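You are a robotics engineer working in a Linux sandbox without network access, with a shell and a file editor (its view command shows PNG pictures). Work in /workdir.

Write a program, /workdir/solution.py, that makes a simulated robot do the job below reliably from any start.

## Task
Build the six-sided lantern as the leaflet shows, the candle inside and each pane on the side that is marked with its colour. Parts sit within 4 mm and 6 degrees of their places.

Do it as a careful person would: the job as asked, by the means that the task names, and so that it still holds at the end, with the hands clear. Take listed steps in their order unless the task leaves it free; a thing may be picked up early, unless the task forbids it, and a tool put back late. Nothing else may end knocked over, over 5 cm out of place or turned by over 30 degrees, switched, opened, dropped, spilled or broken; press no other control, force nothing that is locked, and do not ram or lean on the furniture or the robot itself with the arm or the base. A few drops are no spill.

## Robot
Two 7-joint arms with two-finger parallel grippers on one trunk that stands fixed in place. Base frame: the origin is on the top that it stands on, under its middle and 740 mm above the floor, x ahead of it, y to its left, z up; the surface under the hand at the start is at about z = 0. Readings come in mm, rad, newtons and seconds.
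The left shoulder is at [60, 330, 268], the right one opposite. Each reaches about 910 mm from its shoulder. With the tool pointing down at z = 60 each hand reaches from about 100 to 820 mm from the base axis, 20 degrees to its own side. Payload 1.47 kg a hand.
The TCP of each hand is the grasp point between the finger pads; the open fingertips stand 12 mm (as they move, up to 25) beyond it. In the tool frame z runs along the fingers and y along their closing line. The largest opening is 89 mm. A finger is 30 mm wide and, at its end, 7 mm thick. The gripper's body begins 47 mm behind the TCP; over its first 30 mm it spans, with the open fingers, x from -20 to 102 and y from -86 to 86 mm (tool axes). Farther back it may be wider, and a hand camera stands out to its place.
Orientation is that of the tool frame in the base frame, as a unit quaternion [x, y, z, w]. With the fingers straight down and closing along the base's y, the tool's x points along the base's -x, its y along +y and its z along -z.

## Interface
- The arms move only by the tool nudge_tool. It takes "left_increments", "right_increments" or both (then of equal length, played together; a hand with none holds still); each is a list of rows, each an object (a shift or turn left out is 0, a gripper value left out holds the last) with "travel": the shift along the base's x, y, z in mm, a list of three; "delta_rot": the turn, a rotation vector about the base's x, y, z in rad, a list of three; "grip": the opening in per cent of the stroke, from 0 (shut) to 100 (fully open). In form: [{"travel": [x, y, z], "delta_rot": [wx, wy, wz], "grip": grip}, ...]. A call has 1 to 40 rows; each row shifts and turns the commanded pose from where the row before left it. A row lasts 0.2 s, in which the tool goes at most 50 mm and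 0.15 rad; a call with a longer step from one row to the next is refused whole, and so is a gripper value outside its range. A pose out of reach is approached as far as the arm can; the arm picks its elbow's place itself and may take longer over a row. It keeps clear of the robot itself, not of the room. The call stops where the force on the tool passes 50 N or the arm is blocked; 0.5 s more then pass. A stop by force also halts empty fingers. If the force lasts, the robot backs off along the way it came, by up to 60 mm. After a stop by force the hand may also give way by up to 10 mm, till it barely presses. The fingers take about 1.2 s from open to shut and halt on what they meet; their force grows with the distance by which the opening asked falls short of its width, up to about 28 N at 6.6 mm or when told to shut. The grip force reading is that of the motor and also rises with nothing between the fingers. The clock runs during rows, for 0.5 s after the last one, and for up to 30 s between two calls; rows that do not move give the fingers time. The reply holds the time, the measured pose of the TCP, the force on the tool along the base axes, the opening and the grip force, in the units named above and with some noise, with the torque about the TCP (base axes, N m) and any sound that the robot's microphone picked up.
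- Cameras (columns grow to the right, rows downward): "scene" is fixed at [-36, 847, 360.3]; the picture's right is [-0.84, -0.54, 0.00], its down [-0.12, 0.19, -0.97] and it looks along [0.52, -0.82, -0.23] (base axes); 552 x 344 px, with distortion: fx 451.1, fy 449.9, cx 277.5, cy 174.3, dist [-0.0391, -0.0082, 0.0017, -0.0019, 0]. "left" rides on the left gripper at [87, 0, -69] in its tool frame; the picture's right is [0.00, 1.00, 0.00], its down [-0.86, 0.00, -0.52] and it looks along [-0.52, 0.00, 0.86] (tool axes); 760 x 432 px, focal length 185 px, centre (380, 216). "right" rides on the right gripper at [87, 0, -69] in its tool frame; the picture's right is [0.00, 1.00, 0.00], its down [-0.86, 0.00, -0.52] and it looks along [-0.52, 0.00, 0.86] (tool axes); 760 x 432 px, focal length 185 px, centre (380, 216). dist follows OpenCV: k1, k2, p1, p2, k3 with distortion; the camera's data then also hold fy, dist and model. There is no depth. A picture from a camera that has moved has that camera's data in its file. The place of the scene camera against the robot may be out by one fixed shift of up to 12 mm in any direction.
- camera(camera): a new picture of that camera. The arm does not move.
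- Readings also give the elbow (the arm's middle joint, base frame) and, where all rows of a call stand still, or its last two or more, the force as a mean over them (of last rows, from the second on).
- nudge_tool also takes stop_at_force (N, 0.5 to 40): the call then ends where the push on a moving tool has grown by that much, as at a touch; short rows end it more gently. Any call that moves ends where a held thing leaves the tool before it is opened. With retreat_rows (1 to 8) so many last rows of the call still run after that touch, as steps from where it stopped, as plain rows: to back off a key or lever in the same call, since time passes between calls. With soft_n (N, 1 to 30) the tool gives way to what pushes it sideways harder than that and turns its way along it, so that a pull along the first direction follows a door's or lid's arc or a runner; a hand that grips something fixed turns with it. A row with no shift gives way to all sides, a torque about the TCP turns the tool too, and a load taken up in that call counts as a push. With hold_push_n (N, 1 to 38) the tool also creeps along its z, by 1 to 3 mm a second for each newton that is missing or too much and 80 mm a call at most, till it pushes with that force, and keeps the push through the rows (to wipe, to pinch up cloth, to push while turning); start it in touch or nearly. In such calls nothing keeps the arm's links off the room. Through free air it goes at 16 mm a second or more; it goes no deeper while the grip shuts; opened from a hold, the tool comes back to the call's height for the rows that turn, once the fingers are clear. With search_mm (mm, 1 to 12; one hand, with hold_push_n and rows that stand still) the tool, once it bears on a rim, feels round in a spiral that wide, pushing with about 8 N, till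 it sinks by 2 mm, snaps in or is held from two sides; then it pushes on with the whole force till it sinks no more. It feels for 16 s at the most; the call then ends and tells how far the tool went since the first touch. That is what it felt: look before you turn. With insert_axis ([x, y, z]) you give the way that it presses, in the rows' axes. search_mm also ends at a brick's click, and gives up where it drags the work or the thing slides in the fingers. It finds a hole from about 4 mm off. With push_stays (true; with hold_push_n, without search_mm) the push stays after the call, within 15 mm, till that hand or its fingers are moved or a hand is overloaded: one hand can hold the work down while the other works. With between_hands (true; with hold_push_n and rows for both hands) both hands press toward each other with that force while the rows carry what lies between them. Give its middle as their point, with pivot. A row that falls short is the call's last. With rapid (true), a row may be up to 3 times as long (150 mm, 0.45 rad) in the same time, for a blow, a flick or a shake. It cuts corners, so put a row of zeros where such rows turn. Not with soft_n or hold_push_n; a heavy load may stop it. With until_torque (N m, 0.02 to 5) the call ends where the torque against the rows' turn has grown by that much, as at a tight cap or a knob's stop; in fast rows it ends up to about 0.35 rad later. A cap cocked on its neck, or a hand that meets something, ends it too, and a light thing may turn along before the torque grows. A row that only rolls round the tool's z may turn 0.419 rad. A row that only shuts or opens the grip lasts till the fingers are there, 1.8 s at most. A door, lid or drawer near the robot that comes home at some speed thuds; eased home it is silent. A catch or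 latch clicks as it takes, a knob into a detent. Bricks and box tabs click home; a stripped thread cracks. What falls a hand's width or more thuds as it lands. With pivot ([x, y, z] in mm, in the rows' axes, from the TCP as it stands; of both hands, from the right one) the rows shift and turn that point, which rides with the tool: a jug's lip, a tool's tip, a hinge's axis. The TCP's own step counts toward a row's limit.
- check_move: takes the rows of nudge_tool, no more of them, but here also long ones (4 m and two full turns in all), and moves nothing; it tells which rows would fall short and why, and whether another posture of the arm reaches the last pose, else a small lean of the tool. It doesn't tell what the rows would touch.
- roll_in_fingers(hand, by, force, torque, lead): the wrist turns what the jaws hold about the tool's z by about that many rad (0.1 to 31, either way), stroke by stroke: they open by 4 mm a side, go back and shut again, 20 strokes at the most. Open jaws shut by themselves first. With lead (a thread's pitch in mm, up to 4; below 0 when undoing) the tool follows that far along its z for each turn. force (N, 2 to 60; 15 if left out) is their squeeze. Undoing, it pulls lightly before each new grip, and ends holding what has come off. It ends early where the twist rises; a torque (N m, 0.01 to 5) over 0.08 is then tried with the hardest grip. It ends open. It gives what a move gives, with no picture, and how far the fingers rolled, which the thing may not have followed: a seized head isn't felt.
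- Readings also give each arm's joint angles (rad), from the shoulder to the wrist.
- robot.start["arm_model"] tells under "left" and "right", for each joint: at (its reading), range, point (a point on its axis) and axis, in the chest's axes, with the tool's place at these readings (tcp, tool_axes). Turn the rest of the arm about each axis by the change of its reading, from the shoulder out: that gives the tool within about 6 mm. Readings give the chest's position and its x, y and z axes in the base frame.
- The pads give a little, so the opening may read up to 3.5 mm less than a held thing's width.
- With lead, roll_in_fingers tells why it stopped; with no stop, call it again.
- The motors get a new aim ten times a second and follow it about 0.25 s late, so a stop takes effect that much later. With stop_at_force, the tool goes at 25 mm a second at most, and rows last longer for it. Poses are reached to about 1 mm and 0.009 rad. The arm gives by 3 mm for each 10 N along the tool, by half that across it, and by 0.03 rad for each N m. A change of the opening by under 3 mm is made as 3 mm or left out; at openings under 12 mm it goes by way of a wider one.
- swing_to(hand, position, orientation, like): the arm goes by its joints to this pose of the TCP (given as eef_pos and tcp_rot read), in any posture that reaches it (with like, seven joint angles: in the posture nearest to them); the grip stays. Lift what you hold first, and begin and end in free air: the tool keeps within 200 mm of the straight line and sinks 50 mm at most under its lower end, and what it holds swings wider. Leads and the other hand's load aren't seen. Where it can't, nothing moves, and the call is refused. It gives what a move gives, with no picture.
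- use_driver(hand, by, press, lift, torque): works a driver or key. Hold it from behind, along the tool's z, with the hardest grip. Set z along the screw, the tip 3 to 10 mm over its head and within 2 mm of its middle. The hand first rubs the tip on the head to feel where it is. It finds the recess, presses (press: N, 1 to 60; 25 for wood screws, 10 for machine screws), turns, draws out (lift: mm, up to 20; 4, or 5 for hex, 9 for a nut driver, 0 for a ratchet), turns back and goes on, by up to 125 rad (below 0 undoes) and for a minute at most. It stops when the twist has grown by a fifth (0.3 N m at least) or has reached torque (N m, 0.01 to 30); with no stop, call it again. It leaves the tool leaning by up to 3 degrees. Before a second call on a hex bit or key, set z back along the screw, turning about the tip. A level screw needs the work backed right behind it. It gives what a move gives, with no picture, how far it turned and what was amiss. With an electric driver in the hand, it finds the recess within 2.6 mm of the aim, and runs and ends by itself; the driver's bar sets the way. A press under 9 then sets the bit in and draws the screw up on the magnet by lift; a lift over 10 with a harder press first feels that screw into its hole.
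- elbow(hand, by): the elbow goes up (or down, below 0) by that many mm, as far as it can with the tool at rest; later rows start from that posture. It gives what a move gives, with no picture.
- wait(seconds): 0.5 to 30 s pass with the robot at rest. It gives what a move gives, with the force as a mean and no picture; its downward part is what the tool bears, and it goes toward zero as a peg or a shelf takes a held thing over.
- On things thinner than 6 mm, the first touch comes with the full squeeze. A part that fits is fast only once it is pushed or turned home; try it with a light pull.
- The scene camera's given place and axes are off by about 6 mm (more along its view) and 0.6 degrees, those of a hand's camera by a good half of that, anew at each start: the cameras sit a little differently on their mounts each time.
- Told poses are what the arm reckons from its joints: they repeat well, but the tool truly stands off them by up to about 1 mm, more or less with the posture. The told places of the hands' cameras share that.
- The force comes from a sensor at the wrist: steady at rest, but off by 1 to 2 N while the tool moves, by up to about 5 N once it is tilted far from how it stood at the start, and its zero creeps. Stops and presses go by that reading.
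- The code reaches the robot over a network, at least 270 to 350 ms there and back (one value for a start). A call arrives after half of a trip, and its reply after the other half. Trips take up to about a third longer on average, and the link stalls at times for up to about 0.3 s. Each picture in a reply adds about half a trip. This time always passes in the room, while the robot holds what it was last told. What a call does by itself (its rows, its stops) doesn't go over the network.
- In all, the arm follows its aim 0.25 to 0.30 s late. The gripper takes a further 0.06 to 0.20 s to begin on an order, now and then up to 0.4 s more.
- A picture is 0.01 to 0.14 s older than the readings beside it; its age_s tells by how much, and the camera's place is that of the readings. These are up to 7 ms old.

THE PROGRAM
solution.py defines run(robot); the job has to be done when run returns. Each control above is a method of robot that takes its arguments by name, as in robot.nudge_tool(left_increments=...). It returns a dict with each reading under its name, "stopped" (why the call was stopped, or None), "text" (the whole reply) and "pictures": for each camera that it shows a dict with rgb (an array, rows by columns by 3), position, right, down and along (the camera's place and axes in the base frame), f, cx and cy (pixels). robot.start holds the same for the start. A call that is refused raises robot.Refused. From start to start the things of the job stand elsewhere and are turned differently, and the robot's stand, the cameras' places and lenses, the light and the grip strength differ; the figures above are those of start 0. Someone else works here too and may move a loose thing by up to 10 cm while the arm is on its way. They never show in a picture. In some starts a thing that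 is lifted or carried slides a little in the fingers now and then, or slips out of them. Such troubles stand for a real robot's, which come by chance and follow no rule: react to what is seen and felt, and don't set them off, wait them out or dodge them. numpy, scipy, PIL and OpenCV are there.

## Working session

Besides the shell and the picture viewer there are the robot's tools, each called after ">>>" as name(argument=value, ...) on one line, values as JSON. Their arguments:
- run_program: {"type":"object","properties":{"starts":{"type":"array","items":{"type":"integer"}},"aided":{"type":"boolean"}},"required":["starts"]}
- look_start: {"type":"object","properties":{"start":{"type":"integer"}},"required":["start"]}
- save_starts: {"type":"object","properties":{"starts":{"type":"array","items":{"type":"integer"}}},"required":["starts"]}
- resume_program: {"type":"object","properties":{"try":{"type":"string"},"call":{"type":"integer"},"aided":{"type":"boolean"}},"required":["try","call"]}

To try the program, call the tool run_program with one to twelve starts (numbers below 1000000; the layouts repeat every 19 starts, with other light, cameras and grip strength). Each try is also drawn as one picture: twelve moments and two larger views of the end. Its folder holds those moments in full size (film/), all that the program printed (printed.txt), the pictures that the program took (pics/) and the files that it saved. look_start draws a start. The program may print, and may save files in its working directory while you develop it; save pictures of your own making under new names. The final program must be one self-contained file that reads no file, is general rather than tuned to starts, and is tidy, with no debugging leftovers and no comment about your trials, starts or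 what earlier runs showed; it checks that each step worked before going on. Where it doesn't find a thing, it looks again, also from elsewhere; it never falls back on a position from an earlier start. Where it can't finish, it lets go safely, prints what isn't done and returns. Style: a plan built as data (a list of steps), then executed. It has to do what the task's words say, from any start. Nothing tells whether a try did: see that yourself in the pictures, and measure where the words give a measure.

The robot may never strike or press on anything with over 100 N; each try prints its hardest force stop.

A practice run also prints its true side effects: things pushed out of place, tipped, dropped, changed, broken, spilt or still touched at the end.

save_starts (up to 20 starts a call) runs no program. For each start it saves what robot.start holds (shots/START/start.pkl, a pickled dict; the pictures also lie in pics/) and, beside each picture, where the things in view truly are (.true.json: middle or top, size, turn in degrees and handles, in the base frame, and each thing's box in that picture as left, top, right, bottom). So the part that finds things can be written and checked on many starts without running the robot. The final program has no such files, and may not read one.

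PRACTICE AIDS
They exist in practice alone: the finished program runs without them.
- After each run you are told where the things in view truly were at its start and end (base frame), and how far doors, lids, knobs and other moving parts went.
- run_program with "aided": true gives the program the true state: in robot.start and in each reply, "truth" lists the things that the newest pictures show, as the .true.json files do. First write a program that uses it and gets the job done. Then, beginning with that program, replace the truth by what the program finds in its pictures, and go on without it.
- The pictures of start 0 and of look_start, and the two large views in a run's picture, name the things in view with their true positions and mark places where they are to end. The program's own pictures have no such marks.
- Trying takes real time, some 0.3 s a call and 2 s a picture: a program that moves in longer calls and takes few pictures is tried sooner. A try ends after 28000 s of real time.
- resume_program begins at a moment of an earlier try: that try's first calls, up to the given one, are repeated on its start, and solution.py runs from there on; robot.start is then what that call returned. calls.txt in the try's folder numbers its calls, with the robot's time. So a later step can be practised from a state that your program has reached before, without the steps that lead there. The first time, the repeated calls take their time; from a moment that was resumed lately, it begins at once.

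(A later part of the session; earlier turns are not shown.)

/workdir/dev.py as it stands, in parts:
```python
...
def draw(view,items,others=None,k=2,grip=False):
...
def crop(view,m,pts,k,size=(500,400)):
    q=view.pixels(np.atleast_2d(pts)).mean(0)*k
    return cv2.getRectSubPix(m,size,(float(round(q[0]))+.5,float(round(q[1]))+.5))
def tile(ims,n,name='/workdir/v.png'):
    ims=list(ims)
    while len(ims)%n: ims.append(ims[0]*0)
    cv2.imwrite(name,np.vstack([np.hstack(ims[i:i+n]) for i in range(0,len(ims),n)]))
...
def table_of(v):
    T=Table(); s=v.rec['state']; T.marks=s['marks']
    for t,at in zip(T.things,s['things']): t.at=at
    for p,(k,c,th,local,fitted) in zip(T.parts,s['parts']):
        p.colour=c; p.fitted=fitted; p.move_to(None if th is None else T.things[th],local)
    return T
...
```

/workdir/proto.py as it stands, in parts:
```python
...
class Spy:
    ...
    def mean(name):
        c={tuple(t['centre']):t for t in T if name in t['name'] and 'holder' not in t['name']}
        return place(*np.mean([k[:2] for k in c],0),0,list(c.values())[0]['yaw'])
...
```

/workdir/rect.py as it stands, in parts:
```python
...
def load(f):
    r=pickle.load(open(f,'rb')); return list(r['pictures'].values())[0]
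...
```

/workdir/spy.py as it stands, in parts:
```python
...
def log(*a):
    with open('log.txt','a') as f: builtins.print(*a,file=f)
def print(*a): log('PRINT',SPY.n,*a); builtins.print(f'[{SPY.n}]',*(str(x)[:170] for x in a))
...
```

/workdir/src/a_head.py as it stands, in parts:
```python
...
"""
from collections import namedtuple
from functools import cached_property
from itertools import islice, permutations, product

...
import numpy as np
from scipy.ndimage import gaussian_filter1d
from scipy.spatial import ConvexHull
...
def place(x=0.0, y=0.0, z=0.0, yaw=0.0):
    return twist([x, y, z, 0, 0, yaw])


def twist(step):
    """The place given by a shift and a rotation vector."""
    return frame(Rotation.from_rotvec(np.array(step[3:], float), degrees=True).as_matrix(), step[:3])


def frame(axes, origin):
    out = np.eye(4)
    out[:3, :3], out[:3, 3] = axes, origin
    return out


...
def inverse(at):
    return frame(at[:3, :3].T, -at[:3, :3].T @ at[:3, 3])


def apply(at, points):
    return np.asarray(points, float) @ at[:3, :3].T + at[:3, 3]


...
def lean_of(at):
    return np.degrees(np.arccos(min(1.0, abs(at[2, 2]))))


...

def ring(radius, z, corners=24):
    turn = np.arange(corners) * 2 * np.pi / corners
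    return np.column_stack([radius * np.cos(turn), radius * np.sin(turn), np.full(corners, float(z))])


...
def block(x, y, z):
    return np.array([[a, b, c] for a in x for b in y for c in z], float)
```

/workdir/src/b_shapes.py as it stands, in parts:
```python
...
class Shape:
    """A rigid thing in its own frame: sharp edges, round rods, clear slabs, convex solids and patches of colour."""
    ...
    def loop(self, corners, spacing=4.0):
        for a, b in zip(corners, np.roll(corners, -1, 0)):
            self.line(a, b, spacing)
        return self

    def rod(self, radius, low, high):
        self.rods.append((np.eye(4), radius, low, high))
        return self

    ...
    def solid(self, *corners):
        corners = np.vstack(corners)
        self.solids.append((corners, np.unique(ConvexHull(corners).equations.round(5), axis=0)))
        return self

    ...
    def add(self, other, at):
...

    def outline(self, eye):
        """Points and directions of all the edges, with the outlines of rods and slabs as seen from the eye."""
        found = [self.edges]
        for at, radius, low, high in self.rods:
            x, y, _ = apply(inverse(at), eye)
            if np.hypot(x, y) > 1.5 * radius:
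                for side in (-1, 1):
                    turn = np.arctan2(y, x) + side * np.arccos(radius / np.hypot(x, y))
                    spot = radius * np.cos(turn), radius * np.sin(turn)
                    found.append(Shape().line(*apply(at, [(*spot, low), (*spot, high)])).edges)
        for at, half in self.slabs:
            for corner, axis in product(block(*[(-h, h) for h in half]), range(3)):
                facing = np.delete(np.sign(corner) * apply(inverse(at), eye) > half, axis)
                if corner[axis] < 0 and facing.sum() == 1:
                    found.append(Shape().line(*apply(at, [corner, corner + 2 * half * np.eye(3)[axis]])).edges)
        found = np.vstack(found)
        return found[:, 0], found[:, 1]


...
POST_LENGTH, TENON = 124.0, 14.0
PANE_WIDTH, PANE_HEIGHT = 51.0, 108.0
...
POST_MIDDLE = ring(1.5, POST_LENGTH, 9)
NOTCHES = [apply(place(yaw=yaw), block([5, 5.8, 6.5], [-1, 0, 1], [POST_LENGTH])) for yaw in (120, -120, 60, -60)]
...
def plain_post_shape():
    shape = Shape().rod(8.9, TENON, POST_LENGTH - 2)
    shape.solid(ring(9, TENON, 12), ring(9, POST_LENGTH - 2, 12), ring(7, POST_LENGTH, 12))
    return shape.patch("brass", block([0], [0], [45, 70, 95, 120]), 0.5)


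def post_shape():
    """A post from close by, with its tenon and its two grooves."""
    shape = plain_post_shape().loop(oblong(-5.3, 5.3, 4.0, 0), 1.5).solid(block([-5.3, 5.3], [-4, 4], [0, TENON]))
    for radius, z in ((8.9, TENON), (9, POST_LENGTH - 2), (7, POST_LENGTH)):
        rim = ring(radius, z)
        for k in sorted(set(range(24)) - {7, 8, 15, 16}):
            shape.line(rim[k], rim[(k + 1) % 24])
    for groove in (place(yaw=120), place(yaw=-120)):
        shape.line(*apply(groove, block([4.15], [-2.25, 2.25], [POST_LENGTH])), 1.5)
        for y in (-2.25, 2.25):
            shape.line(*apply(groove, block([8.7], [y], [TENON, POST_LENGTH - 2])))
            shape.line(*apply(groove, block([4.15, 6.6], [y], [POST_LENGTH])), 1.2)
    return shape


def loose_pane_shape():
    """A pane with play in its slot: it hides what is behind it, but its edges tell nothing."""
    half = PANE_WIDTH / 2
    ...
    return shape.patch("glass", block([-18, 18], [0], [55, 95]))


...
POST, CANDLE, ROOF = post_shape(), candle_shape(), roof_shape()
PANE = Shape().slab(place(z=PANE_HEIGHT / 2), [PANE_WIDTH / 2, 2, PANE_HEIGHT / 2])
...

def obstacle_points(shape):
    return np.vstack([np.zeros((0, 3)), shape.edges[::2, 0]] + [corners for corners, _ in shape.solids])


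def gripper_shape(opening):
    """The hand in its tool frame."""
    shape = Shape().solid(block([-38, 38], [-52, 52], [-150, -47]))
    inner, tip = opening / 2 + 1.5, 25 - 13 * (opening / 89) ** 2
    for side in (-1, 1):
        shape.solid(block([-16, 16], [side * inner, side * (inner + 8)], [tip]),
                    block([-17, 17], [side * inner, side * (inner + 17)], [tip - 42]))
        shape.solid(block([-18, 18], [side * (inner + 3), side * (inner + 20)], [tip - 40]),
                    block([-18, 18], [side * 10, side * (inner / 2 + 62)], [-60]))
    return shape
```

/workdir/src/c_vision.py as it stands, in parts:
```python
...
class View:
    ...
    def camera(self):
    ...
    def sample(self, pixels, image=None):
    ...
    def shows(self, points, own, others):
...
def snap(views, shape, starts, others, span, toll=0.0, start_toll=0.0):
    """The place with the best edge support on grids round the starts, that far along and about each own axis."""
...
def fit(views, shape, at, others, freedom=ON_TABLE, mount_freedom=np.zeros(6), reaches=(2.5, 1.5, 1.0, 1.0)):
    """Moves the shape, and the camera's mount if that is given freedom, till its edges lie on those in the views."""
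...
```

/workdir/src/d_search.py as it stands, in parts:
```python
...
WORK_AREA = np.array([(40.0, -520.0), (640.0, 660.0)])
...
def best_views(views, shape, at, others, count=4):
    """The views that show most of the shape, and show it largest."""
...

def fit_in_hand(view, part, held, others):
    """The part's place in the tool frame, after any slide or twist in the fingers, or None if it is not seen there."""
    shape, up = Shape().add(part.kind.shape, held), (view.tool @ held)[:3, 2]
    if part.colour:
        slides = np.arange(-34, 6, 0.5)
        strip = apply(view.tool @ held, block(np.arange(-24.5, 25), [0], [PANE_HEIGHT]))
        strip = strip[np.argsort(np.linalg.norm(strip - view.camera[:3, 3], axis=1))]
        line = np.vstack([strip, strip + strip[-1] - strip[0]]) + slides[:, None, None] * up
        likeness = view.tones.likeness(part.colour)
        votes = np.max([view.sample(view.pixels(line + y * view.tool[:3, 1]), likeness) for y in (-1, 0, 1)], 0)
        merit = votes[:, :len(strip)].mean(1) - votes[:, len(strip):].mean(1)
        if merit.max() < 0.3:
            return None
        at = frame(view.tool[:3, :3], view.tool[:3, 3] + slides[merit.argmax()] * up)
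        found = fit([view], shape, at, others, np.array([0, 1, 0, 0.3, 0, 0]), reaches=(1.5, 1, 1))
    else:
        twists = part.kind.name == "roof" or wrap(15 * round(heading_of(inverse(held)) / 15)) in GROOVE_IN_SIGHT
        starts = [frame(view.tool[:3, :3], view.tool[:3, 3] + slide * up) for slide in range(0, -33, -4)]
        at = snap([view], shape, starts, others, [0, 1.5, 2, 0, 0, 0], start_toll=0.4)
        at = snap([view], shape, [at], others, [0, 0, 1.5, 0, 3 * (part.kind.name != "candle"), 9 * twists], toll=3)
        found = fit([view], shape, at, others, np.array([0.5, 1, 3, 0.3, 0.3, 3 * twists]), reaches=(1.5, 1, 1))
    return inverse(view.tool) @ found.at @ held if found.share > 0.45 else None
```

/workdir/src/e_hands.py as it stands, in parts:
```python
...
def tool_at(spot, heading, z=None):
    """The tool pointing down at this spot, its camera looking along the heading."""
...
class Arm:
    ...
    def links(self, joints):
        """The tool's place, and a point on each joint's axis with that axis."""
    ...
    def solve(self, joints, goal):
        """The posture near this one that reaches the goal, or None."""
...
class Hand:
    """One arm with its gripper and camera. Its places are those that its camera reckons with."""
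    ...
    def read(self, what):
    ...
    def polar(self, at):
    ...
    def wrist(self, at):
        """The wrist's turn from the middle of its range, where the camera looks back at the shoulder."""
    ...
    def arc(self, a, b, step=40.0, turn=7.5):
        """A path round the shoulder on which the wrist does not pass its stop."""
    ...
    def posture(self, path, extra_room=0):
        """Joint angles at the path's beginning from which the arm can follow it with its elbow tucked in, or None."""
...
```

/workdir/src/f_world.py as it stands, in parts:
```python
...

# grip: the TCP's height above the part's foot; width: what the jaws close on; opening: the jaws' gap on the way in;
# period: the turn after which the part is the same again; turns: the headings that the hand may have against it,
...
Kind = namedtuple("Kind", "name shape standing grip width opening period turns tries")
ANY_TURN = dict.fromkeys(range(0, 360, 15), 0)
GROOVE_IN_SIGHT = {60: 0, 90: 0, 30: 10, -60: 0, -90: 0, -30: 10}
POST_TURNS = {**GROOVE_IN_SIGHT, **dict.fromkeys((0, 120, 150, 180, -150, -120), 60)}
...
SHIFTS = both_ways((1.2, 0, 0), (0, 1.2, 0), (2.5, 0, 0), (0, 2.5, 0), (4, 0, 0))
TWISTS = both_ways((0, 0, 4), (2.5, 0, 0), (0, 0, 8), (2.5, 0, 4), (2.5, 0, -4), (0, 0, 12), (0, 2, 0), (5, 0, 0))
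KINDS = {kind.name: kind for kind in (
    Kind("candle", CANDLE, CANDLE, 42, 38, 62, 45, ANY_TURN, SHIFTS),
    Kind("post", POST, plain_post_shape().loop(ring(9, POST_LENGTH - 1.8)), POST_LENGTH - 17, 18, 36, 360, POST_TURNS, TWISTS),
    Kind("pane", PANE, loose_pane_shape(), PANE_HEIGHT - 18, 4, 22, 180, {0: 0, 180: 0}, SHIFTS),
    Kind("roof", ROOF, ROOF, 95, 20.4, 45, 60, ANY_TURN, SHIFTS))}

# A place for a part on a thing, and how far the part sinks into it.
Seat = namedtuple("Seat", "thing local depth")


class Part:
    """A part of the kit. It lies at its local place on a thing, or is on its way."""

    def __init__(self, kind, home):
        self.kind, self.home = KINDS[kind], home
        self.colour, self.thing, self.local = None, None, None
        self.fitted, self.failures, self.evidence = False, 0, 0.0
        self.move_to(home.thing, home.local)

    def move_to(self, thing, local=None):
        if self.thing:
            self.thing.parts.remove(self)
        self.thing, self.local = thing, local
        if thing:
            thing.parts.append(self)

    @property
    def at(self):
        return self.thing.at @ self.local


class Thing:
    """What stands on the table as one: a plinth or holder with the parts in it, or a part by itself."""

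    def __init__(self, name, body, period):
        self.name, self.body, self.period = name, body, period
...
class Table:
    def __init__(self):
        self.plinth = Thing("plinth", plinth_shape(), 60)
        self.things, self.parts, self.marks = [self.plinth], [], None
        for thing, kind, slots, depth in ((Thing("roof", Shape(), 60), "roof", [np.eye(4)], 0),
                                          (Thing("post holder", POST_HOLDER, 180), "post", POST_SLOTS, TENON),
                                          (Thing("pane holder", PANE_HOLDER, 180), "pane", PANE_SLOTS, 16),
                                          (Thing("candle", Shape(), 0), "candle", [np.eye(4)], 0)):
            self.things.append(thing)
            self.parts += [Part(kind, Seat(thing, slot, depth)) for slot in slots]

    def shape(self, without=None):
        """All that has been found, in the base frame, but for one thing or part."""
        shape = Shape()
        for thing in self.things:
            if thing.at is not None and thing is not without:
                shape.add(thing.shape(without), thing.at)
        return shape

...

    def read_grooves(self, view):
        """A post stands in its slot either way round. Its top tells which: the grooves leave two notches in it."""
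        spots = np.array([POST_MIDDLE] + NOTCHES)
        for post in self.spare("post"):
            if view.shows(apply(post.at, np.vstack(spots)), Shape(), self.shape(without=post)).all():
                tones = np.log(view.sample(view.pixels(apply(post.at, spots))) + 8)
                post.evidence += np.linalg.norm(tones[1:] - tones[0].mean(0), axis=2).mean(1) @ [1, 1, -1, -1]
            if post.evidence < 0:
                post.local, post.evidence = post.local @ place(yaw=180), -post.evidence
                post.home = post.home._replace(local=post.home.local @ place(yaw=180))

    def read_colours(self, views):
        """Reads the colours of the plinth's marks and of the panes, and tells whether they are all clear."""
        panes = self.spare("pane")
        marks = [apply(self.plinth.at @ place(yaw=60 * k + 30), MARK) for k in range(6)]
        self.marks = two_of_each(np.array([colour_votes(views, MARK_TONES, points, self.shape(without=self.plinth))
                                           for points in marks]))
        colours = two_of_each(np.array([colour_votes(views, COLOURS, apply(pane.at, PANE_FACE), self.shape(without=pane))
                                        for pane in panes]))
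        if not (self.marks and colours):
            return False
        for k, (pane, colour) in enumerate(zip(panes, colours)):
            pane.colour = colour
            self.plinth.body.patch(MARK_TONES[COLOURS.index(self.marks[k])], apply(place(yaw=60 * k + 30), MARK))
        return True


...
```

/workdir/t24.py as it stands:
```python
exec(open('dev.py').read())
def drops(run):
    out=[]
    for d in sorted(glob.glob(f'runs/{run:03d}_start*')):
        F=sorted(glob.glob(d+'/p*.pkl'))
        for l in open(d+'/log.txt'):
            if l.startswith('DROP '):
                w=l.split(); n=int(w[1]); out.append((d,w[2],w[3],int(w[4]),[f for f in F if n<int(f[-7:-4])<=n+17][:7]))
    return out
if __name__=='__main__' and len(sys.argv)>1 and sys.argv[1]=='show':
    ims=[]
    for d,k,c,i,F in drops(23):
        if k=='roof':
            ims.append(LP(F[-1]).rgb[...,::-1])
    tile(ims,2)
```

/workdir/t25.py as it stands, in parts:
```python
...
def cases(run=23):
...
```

View /workdir/v.png

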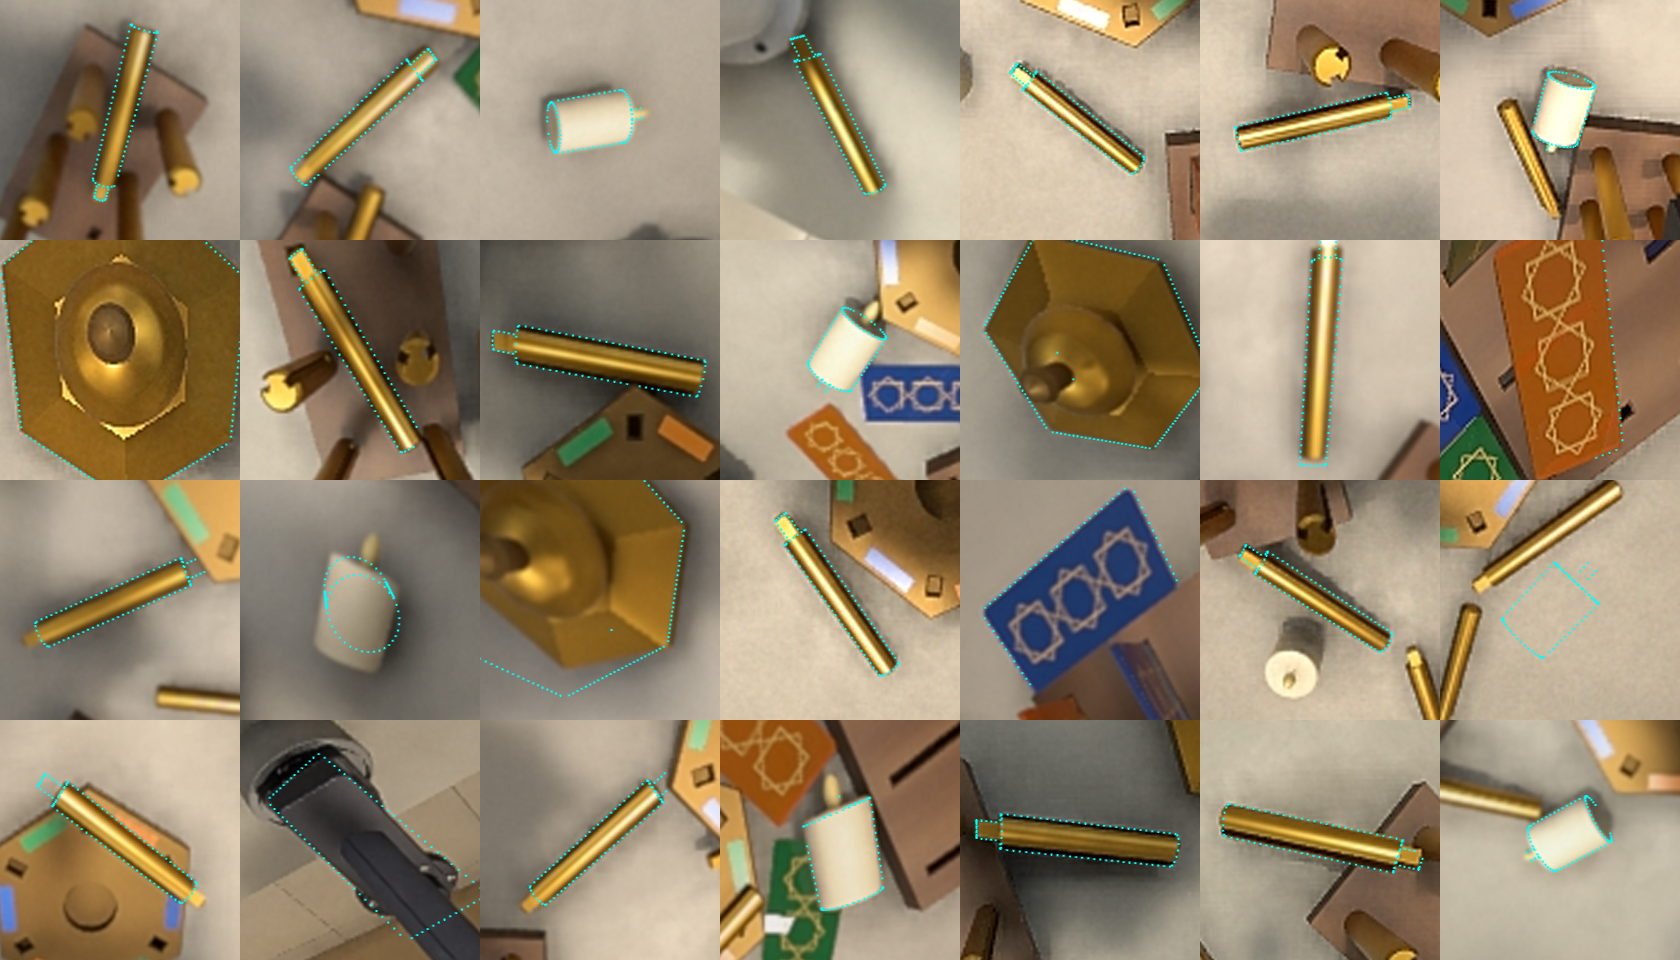

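```bash
cd /workdir && cat > t27.py <<'EOF'
exec(open('dev.py').read())
class R: start=pickle.load(open('shots/0/start.pkl','rb'))
rd=dict(R.start); H=Hand(R,'left',rd),Hand(R,'right',rd)
def level(spot,heading): return tool_at(spot,heading)@twist([0,0,0,0,90,0])
print(level([400,0,280],90))
for h in H:
  for x in (360,400):
    for out in (0,20,35,50):
        goal=level([x,0,280],h.side*(90+out))
        ok=[];
        for pick in [(300,100,0),(300,100,120),(300,100,-120),(250,300,0),(400,-100,100),(400,-100,-100),(450,200,150),(450,200,-150),(200,0,0)]:
            p=place(pick[0],pick[1]*h.side); a=tool_at(p[:3,3],h.polar(p)[1]+180+h.side*pick[2],280)
            path=[a]+h.arc(a,goal,40,7.5); r=None
            for room in (0,60,300):
                j=h.posture(path,room)
                if j is not None: r=room; break
            ok.append(r)
            if pick==(300,100,0) and j is not None:
                for g in path: j=h.arm.solve(j,g)
                J=j; pts=h.arm.links(j)[1]
        print(h.name,x,out,'wrist %.0f'%h.wrist(goal),ok,J,'elbow',pts[3].round(),'wrist',pts[5].round(),pts[6].round())
EOF
python3 t27.py
```

```text
[[ -0.  -1.  -0. 400.]
 [ -0.   0.  -1.   0.]
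 [  1.   0.  -0. 280.]
 [  0.   0.   0.   1.]]
left 360 0 wrist -42 [0, 60, 0, 0, 0, 0, 60, 0, 60] [ 0.39 -0.18 -0.07  2.67  1.82  1.37 -2.51] elbow [ 60. 334. 566.] wrist [315. 247. 341.] [360. 150. 280.]
left 360 20 wrist -22 [0, 0, 0, 0, None, 0, None, 0, 60] [ 0.22 -0.44  0.32  2.86  2.35  1.14 -2.56] elbow [-20. 331. 555.] wrist [237. 218. 344.] [309. 141. 280.]
left 360 35 wrist -7 [0, None, 0, 0, None, 0, None, 0, 60] [-0.08 -0.77  0.94  2.91  2.89  0.99 -2.39] elbow [-118.  273.  500.] wrist [176. 172. 335.] [274. 123. 280.]
left 360 50 wrist 8 [60, 60, None, 0, 60, None, 60, None, 60] [ 0.9   0.22  0.1   2.89  0.3  -1.54 -0.03] elbow [126. 237. 543.] wrist [169. 157. 204.] [245.  96. 280.]
left 400 0 wrist -46 [0, 0, 0, 0, 0, 0, 60, 0, 60] [ 0.32 -0.06 -0.05  2.54  1.79  1.4  -2.5 ] elbow [ 94. 321. 564.] wrist [355. 247. 341.] [400. 150. 280.]
left 400 20 wrist -26 [0, 0, 0, 0, None, 0, None, 0, 60] [ 0.21 -0.28  0.25  2.74  2.27  1.15 -2.59] elbow [ 25. 324. 564.] wrist [278. 218. 345.] [349. 141. 280.]
left 400 35 wrist -11 [0, None, 0, 0, None, 0, None, 0, 60] [-0.11 -0.52  0.8   2.82  2.77  1.03 -2.56] elbow [-48. 280. 541.] wrist [224. 178. 343.] [314. 123. 280.]
left 400 50 wrist 4 [60, 300, 300, 60, 60, None, 60, None, 60] [ 0.47  0.27  0.4   2.81  0.16 -1.5  -0.12] elbow [162. 255. 538.] wrist [205. 152. 204.] [285.  96. 280.]
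right 360 0 wrist 42 [60, 0, 0, 0, 0, 0, 60, 0, 60] [ 0.84 -0.21 -0.51  2.67  1.79  1.29 -2.53] elbow [  69. -359.  564.] wrist [ 316. -247.  342.] [ 360. -150.  280.]
right 360 20 wrist 22 [0, 0, 0, 0, None, 0, None, 0, 60] [ 0.22 -0.44  0.33  2.86  2.36  1.14 -2.57] elbow [ -20. -331.  555.] wrist [ 237. -218.  344.] [ 309. -141.  280.]
right 360 35 wrist 7 [0, None, 0, 0, None, 0, None, 0, 60] [-0.08 -0.77  0.94  2.91  2.89  0.99 -2.39] elbow [-118. -273.  500.] wrist [ 176. -172.  335.] [ 274. -123.  280.]
right 360 50 wrist -8 [60, 60, None, 0, 60, None, 60, None, 60] [ 0.9   0.22  0.1   2.89  0.3  -1.54 -0.03] elbow [ 127. -237.  543.] wrist [ 169. -157.  204.] [245. -96. 280.]
right 400 0 wrist 46 [0, 0, 0, 0, 0, 0, 300, 0, 60] [ 0.32 -0.06 -0.05  2.54  1.79  1.4  -2.5 ] elbow [  94. -321.  564.] wrist [ 355. -247.  341.] [ 400. -150.  280.]
right 400 20 wrist 26 [0, 60, 0, 0, None, 0, None, 0, 60] [ 0.21 -0.28  0.25  2.74  2.28  1.15 -2.6 ] elbow [  25. -324.  564.] wrist [ 278. -218.  345.] [ 349. -141.  280.]
right 400 35 wrist 11 [0, None, 0, 0, None, 0, None, 0, 0] [-0.11 -0.52  0.8   2.82  2.77  1.03 -2.56] elbow [ -48. -280.  541.] wrist [ 224. -178.  343.] [ 314. -123.  280.]
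right 400 50 wrist -4 [60, 60, 300, 60, 60, None, 60, None, 60] [ 1.07  0.26 -0.23  2.81  0.15 -1.48  0.04] elbow [ 129. -227.  539.] wrist [ 213. -161.  204.] [285. -96. 280.]
```

```bash
cd /workdir && cp -r src src_v22 && python3 - <<'EOF'
p='src/a_head.py'; s=open(p).read()
s=s.replace('from collections import namedtuple\n','from collections import namedtuple\nfrom dataclasses import dataclass\n')
s=s.replace('import gaussian_filter1d','import gaussian_filter, gaussian_filter1d')
s=s.replace('''def ring(radius''','''def unit(vector):
    return vector / (np.linalg.norm(vector) + 1e-9)


def ring(radius''')
open(p,'w').write(s)

p='src/b_shapes.py'; s=open(p).read()
s=s.replace('''    def outline(self, eye):''','''    @property
    def corners(self):
        return np.vstack([np.zeros((0, 3))] + [corners for corners, _ in self.solids])

    def clearance(self, points):
        """About how far each point is from the solids; below 0 inside them."""
        return np.min([(points @ faces[:, :3].T + faces[:, 3]).max(-1) for _, faces in self.solids], 0)

    def outline(self, eye):''')
s=s.replace('''def post_shape():
    """A post from close by''','''def round_post_shape():
    """A post of which it is not known how it is turned about its axis."""
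    shape = plain_post_shape().rod(4.5, 0, TENON).solid(ring(4.5, 0, 12), ring(4.5, TENON, 12))
    return shape.loop(ring(4.5, 0, 12)).loop(ring(8.9, TENON, 16)).loop(ring(9, POST_LENGTH - 1.8, 16))


def post_shape():
    """A post from close by''')
s=s.replace('''def obstacle_points(shape):
    return np.vstack([np.zeros((0, 3)), shape.edges[::2, 0]] + [corners for corners, _ in shape.solids])


''','''def finger_length(opening):
    """How far the fingertips stand beyond the TCP."""
    return 25 - 13 * (opening / 89) ** 2


''')
s=s.replace('''    inner, tip = opening / 2 + 1.5, 25 - 13 * (opening / 89) ** 2
''','''    inner, tip = opening / 2 + 1.5, finger_length(opening)
''')
open(p,'w').write(s)

p='src/d_search.py'; s=open(p).read()
s=s[:s.index('def fit_in_hand')].rstrip('\n')+'''


# ---------------------------------------------------------------- a part that may lie anyhow

def unexplained(view, part, known):
    """Votes for each pixel: for the part's colour in patches of its size, but not where a known part accounts for it."""
    likeness = cv2.morphologyEx(view.tones.likeness(part.tone), cv2.MORPH_CLOSE, np.ones((7, 7)))
    breadth = int(2 * np.ptp(part.kind.shape.corners[:, 0]))
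    votes = 2 * likeness - 0.7 - 1.3 * cv2.blur(likeness, (breadth, breadth)) ** 2
    for other in known:
        cover = np.zeros(votes.shape, np.uint8)
        for corners, _ in other.kind.standing.solids:
            cv2.fillConvexPoly(cover, cv2.convexHull(np.int32(view.pixels(apply(other.at, corners)).round())), 1)
        cover = cv2.dilate(cover, np.ones((3, 3))) > 0
        votes[cover] = np.maximum(votes[cover], 0) * (other.tone != part.tone)
    return votes * view.tones.clear


def blobs(views, maps, count=7, cell=8.0):
    """Yields the spots over the table that get most votes."""
    steps = [np.arange(low, high, cell) for low, high in WORK_AREA.T] + [np.arange(cell / 2, 120, cell)]
    grid = np.stack(np.meshgrid(*steps, indexing="ij"), -1)
    rows = grid.reshape(len(grid), -1, 3)
    total = sum(view.sample(view.pixels(rows), votes) for view, votes in zip(views, maps)).reshape(grid.shape[:3])
    total = gaussian_filter(np.maximum(total, 0) ** 2, 1.5)
    for _ in range(count):
        spot = grid[np.unravel_index(total.argmax(), total.shape)]
        total[np.linalg.norm(grid - spot, axis=3) < 40] = -1
        yield spot


def fill_blob(views, maps, shape, spot):
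    """The place near a spot in which the shape covers most votes, by ever finer random trials, and those votes."""
    random = np.random.default_rng(0)
    points = random.uniform(shape.corners.min(0), shape.corners.max(0), (1000, 3))
    points = points[shape.clearance(points) < 0][:80]
    middle = points.mean(0)
    turns, spots = Rotation.from_quat(random.normal(size=(3000, 4))), random.normal(spot, 10, (3000, 3))
    for size in np.geomspace(1, 0.05, 12):
        cloud = (points - middle) @ turns.inv().as_matrix()
        spots[:, 2] = np.maximum(spots[:, 2], -cloud[..., 2].min(1))
        merit = np.zeros(len(spots))
        for view, votes in zip(views, maps):
            pixels = view.pixels(spots[:, None] + cloud)
            spread = pixels - pixels.mean(1, keepdims=True)
            merit += view.sample(pixels, votes).mean(1) * np.sqrt(abs(np.linalg.det(spread.transpose(0, 2, 1) @ spread)))
        best = np.argsort(-merit)[:12].repeat(40)
        at = frame(turns[best[0]].as_matrix(), spots[best[0]]) @ place(*-middle)
        turns = turns[best] * Rotation.from_rotvec(random.normal(0, 0.3 * size, (len(best), 3)))
        spots = random.normal(spots[best], 10 * size)
    return at, merit.max()


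def end_for_end(at, length):
    return at @ twist([0, 0, length, 180, 0, 0])


def right_way_round(views, shape, at):
    """Shifts a round part along its axis, or turns it end for end, till its outline is what stands out in the views."""
    radius, length = shape.corners.max(0)[[0, 2]]
    along, across = np.arange(-25.0, length + 26), np.array([-radius - 4, *radius * np.linspace(-0.76, 0.76, 7), radius + 4])
    stands_out = 0
    for view in views:
        side = unit(np.cross(at[:3, 2], at[:3, 3] - view.camera[:3, 3]))
        points = at[:3, 3] + along[:, None, None] * at[:3, 2] + across[:, None] * side
        tones = np.log(view.sample(view.pixels(points)) + 8)
        change = tones[:, 1:-1, None] - tones[:, None, [0, -1]]
        change = np.linalg.norm(change - 0.7 * change.mean(3, keepdims=True), axis=3).min(2)
        stands_out = stands_out + np.tanh(change / 0.2) - 0.5
    strip = block(across[1:-1], [0], along).reshape(-1, len(along), 3).swapaxes(0, 1)
    choices = [turned @ place(z=shift) for turned in (np.eye(4), end_for_end(np.eye(4), length)) for shift in range(-22, 23)]
    return at @ max(choices, key=lambda choice: stands_out[shape.clearance(apply(inverse(choice), strip)) < 0].sum())


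def notch_contrast(view, at):
    """How much a post's top differs from its middle at the two notches that its grooves leave, and opposite them."""
    tones = np.log(view.sample(view.pixels(apply(at, [POST_MIDDLE] + NOTCHES))) + 8)
    return np.linalg.norm(tones[1:] - tones[0].mean(0), axis=2).mean(1) @ [1, 1, -1, -1]


def fit_loose(views, kind, at, others, reaches=(4, 2.5, 1.5, 1, 1)):
    """Fits a part that is free to lie any way, from about this place."""
    freedom = np.array([3, 3, 3, 3, 3, 3 * (not kind.rolls)])
    at = snap(views, kind.rough, [at], others, [0, 0, 6, 0, 0, 30 * (kind.name == "roof")], toll=2)
    found = fit(views, kind.rough, at, others, freedom, reaches=reaches)
    if kind.rolls and lean_of(found.at) > 45:
        found = fit(views, kind.rough, right_way_round(views, kind.rough, found.at), others, freedom)
    elif found.at[2, 2] < 0 and kind.name != "roof":
        found = fit(views, kind.rough, end_for_end(found.at, kind.rough.corners[:, 2].max()), others, freedom)
    if kind.name == "post" and lean_of(found.at) <= 45:
        above = [view for view in views if apply(inverse(found.at), view.camera[:3, 3])[2] > POST_LENGTH + 60]
        rolls = [found.at @ place(yaw=yaw) for yaw in range(0, 360, 4)]
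        at = max(rolls, key=lambda at: sum(notch_contrast(view, at) for view in above))
        found = found._replace(at=fit(views, POST, at, others, np.array([1, 1, 1, 1, 1, 5])).at)
    return found


# ---------------------------------------------------------------- a part in the fingers

def fit_in_hand(view, part, held, others):
    """The part's place in the tool frame if it has slid straight down or twisted, or None if it is not seen there."""
'''+s[s.index('    shape, up = Shape().add(part.kind.shape, held)'):].rstrip('\n')+'''


def fit_from_two_sides(views, part, held, others):
    """The part's place in the tool frame of the first view, after any slide or swivel between the pads, or None."""
    tool, down = views[0].tool, -held[:3, 2]
    starts = [tool @ twist([*slide * down, 0, swivel, 0]) for slide in range(-6, 37, 6) for swivel in range(-21, 22, 3)]
    at = snap(views, Shape().add(part.kind.rough, held), starts, others, [8, 0, 4, 0, 0, 0]) @ held
    found = fit_loose(views, part.kind, at, others, reaches=(2.5, 1.5, 1, 1))
    return inverse(tool) @ found.at if found.share > 0.55 else None
'''
open(p,'w').write(s)

p='src/f_world.py'; s=open(p).read()
a=s.index('# grip: the TCP'); b=s.index('ANY_TURN =')
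s=s[:a]+'''@dataclass
class Kind:
    name: str
    shape: Shape            # as it is seen from close by
    standing: Shape         # as it is seen on a plinth or holder
    rough: Shape            # as it is seen when it may lie anyhow
    tone: str
    rolls: bool
    period: int             # the turn after which it is the same again
    grip: float             # the TCP's height above its foot
    width: float            # what the jaws close on
    opening: float          # the jaws' gap on the way in
    turns: dict             # the headings that the hand may have against it, each with its cost
    tries: list             # the shifts along and across the hand, and the turns, with which it is offered to its seat
    lying_grips: tuple      # how far from its foot it may be picked up when it lies


'''+s[b:]
a=s.index('KINDS = {'); b=s.index('# A place for a part on a thing')
s=s[:a]+'''KINDS = {kind.name: kind for kind in (
    Kind("candle", CANDLE, CANDLE, CANDLE, "cream", rolls=True, period=45,
         grip=42, width=38, opening=62, turns=ANY_TURN, tries=SHIFTS, lying_grips=(0,)),
    Kind("post", POST, plain_post_shape().loop(ring(9, POST_LENGTH - 1.8)), round_post_shape(), "brass", rolls=True, period=360,
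         grip=POST_LENGTH - 17, width=18, opening=36, turns=POST_TURNS, tries=TWISTS, lying_grips=(55, 45, 35, 25, 15)),
    Kind("pane", PANE, loose_pane_shape(), PANE, "glass", rolls=False, period=180,
         grip=PANE_HEIGHT - 18, width=4, opening=22, turns={0: 0, 180: 0}, tries=SHIFTS, lying_grips=(42, 32, 22, 12)),
    Kind("roof", ROOF, ROOF, ROOF, "brass", rolls=False, period=60,
         grip=95, width=20.4, opening=45, turns=ANY_TURN, tries=SHIFTS, lying_grips=()))}

'''+s[b:]
s=s.replace('''    @property
    def at(self):
        return self.thing.at @ self.local
''','''    @property
    def at(self):
        return self.thing.at @ self.local

    @property
    def tone(self):
        return self.colour or self.kind.tone
''')
s=s.replace('''        self.things, self.parts, self.marks = [self.plinth], [], None
''','''        self.ground = Thing("table", Shape(), 0)            # bears the parts that have gone astray
        self.ground.at = np.eye(4)
        self.things, self.parts, self.marks = [self.plinth], [], None
''')
s=s.replace('''        for thing in self.things:
            if thing.at is not None and''','''        for thing in self.things + [self.ground]:
            if thing.at is not None and''')
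a=s.index('    def read_grooves'); b=s.index('    def read_colours')
s=s[:a]+'''    def find_stray(self, views, part, spots):
        """The best fit of a part that may lie anywhere and anyhow, perhaps at one of these spots; None if none is good."""
        kind, others = part.kind, self.shape(without=part)
        known = [other for other in self.parts if other.thing and other is not part]
        maps = [unexplained(view, part, known) for view in views]
        trials = [fill_blob(views, maps, kind.rough, spot) for spot in [*spots, *blobs(views, maps)]]
        most, found = max(votes for _, votes in trials), []
        for at, votes in trials:
            if votes > 0:
                one = fit_loose(best_views(views, kind.rough, at, others), kind, at, others)
                merit = one.share * one.count / (one.count + 25)
                if merit > 0.55:
                    found.append((merit + 0.2 * votes / most, one))
        return max(found, key=lambda pair: pair[0])[1] if found else None

    def read_grooves(self, view):
        """A post stands in its slot either way round; the notches in its top tell which."""
        for post in self.parts:
            if post.kind.name == "post" and post.thing is post.home.thing:
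                if view.shows(apply(post.at, np.vstack(NOTCHES)), Shape(), self.shape(without=post)).all():
                    post.evidence += notch_contrast(view, post.at)
                if post.evidence < 0:
                    post.local, post.evidence = post.local @ place(yaw=180), -post.evidence
                    post.home = post.home._replace(local=post.home.local @ place(yaw=180))

'''+s[b:]
open(p,'w').write(s)
EOF
cat > t26.py <<'EOF'
exec(open('t25.py').read())
import time
MID=dict(post=62,pane=54,candle=34,roof=51)
ims=[]; found_before={}; OUT=[]
for d,k,c,i,F,t in cases():
    if len(sys.argv)>1 and k not in sys.argv[1:]: continue
    if not t: continue
    V=[LP(f) for f in F]; T=table_of(V[0]); part=T.parts[i]; t0=time.time()
    for j,at in found_before.get(d,{}).items(): T.parts[j].move_to(T.ground,at)
    f=T.find_stray(V,part,[apply(part.home.thing.at@part.home.local,[0,0,MID[k]+8])])
    if not f: print(d[9:],k,c,t['centre'],t['tilt'],'NONE'); continue
    err=np.linalg.norm(apply(f.at,[0,0,MID[k]])-t['centre'])
    OUT.append((F[0],i,f.at,err))
    if err<8: found_before.setdefault(d,{})[i]=f.at
    if err>4 or k in('post','candle'):
        print(d[9:],k,c,t['centre'],t['tilt'],'err %.1f tilt %.0f s %.2f n %d'%(err,np.degrees(np.arccos(f.at[2,2])),f.share,f.count),'%.1fs'%(time.time()-t0))
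        shape=part.kind.rough; others=T.shape()
        v=best_views(V,shape,f.at,others,1)[0]
        ims.append(crop(v,draw(v,[(shape,f.at)],others,2.5),apply(f.at,[0,0,MID[k]]),2.5,(240,240)))
tile(ims,7); pickle.dump(OUT,open('strays.pkl','wb'))
EOF
python3 t26.py
```

```text
start0 post None [268.0, 213.0, 31.0] 90 err 2.6 tilt 88 s 0.77 n 329 3.7s
start0 post None [355.0, 163.0, 9.0] 90 err 1.5 tilt 90 s 0.81 n 361 3.7s
start0 candle None [198.0, -30.0, 19.0] 90 err 1.9 tilt 85 s 0.83 n 270 3.7s
start1 post None [15.0, 218.0, 9.0] 90 err 2.7 tilt 90 s 0.76 n 343 4.2s
start3 post None [318.0, -91.0, 9.0] 90 err 0.9 tilt 92 s 0.92 n 365 3.8s
start3 post None [296.0, 143.0, 9.0] 90 err 2.9 tilt 90 s 0.92 n 350 3.7s
start3 candle None [308.0, 93.0, 19.0] 90 NONE
start4 post None [309.0, 265.0, 31.0] 90 err 1.0 tilt 88 s 0.81 n 278 4.0s
start4 post None [388.0, 106.0, 9.0] 90 err 2.4 tilt 90 s 0.87 n 342 4.0s
start4 candle None [241.0, 27.0, 19.0] 90 NONE
start4 roof None [480.0, 219.0, 51.0] 0 err 6.0 tilt 6 s 0.90 n 603 3.4s
start6 post None [302.0, 48.0, 9.0] 90 err 1.2 tilt 89 s 0.92 n 357 3.8s
start6 pane orange [303.0, -233.0, 26.0] 90 err 4.5 tilt 89 s 0.93 n 137 3.6s
start6 post None [416.0, 68.0, 9.0] 90 err 2.8 tilt 91 s 0.89 n 362 3.8s
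start6 candle None [189.0, 234.0, 19.0] 90 NONE
start6 roof None [649.0, 302.0, 51.0] 0 NONE
start7 post None [313.0, -69.0, 9.0] 90 err 1.6 tilt 90 s 0.85 n 364 3.8s
start7 pane blue [459.0, -387.0, 2.0] 90 err 5.5 tilt 90 s 0.95 n 183 3.4s
start7 pane orange [383.0, -157.0, 28.0] 90 err 4.0 tilt 89 s 0.92 n 305 3.3s
start7 post None [289.0, 62.0, 18.0] 99 err 1.5 tilt 98 s 0.79 n 360 3.3s
start7 candle None [156.0, -337.0, 19.0] 90 NONE
start8 post None [298.0, 127.0, 31.0] 90 err 5.6 tilt 91 s 0.77 n 323 3.4s
start8 post None [313.0, 271.0, 9.0] 90 err 2.1 tilt 90 s 0.88 n 372 3.6s
start8 candle None [302.0, 15.0, 23.0] 91 err 2.6 tilt 92 s 0.64 n 253 3.5s
start9 post None [327.0, 261.0, 19.0] 100 err 0.7 tilt 100 s 0.93 n 369 4.0s
start9 pane blue [364.0, -237.0, 73.0] 26 err 5.7 tilt 30 s 0.75 n 203 3.3s
start9 post None [243.0, 129.0, 23.0] 104 err 2.9 tilt 103 s 0.75 n 335 3.7s
start9 candle None [274.0, 55.0, 19.0] 90 NONE
```

View /workdir/v.png

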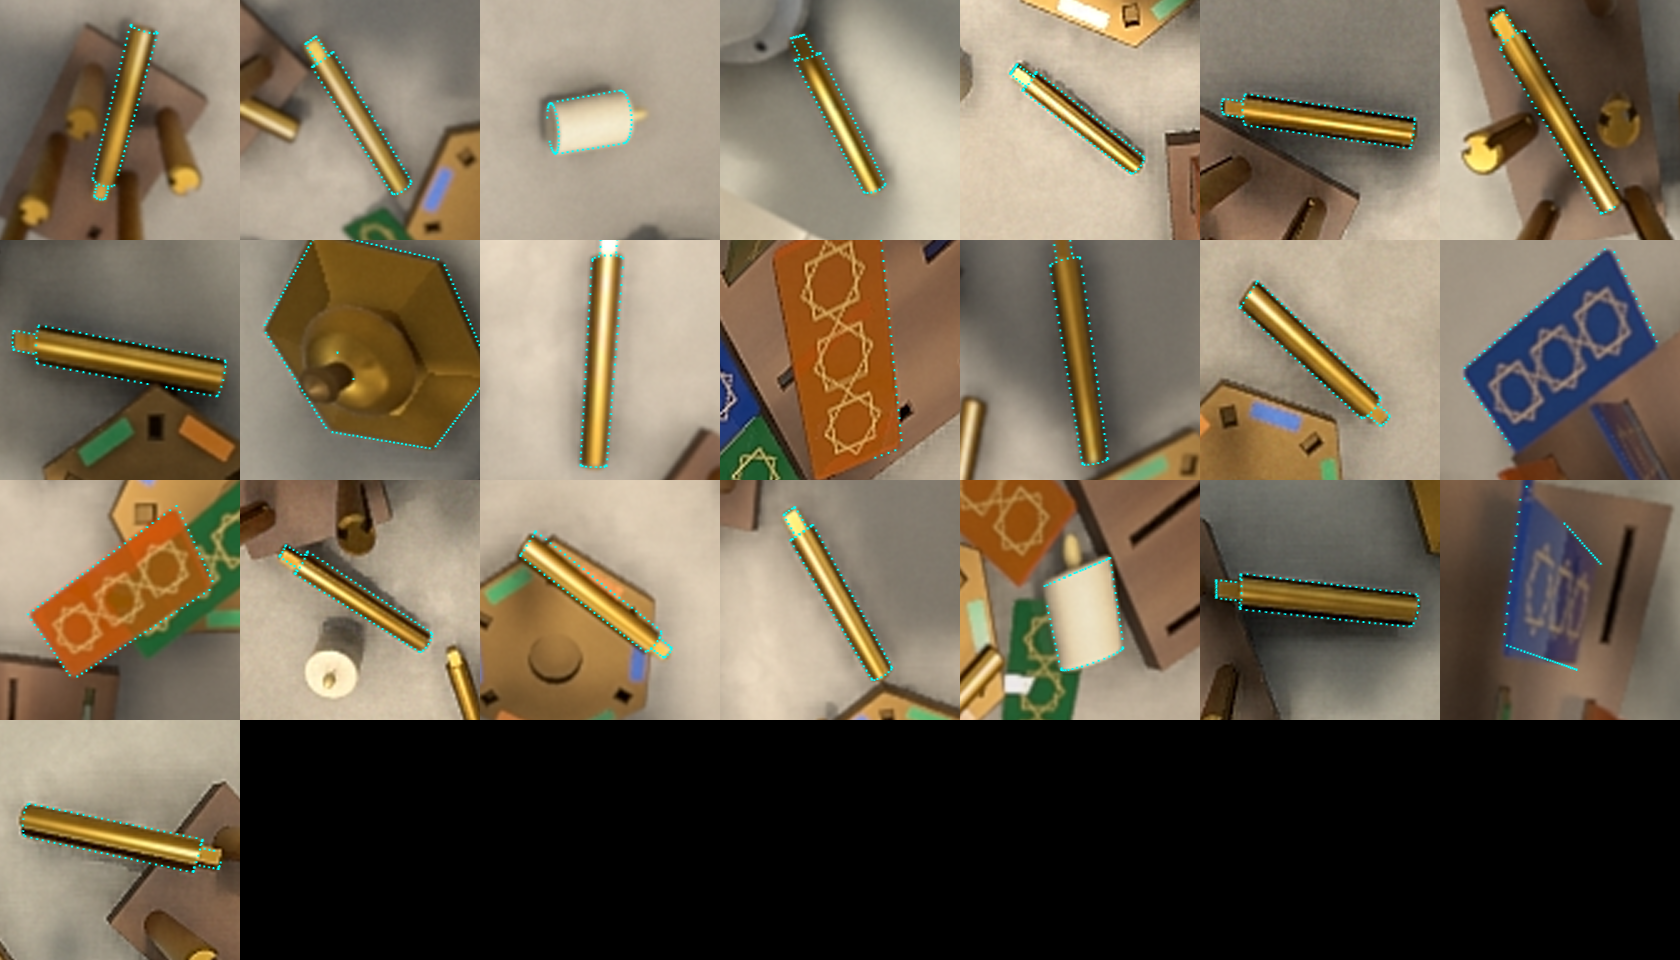

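```bash
cd /workdir && cat > t28.py <<'EOF'
exec(open('t25.py').read())
ims=[]
for d,k,c,i,F,t in cases():
    if k!='candle': continue
    V=[LP(f) for f in F]; T=table_of(V[0]); part=T.parts[i]; kind=part.kind; others=T.shape()
    known=[p for p in T.parts if p.thing]; maps=[unexplained(v,part,known) for v in V]
    S=list(blobs(V,maps)); j=np.argmin([np.linalg.norm(s-t['centre']) for s in S])
    at,m=fill_blob(V,maps,kind.rough,S[j]); B=best_views(V,kind.rough,at,others)
    e=lambda a:'e%.0f t%.0f'%(np.linalg.norm(apply(a,[0,0,34])-t['centre']),lean_of(a))
    fr=np.array([3,3,3,3,3,0.])
    f=fit(B,kind.rough,at,others,fr*3,reaches=(4,2.5,1.5,1,1)); r=right_way_round(B,kind.rough,f.at); g=fit(B,kind.rough,r,others,fr)
    print(d[9:],'blob',j,np.linalg.norm(S[j]-t['centre']).round(),e(at),'|',e(f.at),'%.2f'%f.share,'|',e(r),'|',e(g.at),'%.2f'%g.share)
    p=np.array([t['centre']],float)
    for v in best_views(V,kind.rough,place(*p[0]),others,2):
        L=cv2.resize(np.uint8(np.clip(128+100*np.dstack([maps[V.index(v)]]*3),0,255)),None,fx=2.5,fy=2.5)
        ims+=[crop(v,draw(v,[(kind.rough,at)],others,2.5),p,2.5,(200,200)),crop(v,L,p,2.5,(200,200))]
tile(ims,8)
EOF
python3 t28.py
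```

```text
start0 blob 0 9.0 e14 t85 | e2 t85 0.85 | e1 t85 | e2 t85 0.85
start3 blob 0 18.0 e11 t76 | e1 t83 0.84 | e3 t83 | e3 t85 0.54
start4 blob 3 13.0 e25 t70 | e18 t84 0.64 | e5 t84 | e8 t82 0.45
start6 blob 6 199.0 e204 t79 | e200 t81 0.14 | e186 t81 | e184 t79 0.14
start7 blob 4 297.0 e323 t84 | e325 t80 0.16 | e346 t80 | e346 t78 0.15
start8 blob 1 8.0 e20 t89 | e19 t89 0.66 | e3 t89 | e2 t88 0.69
start9 blob 0 13.0 e23 t71 | e2 t86 0.76 | e7 t86 | e3 t88 0.64
```

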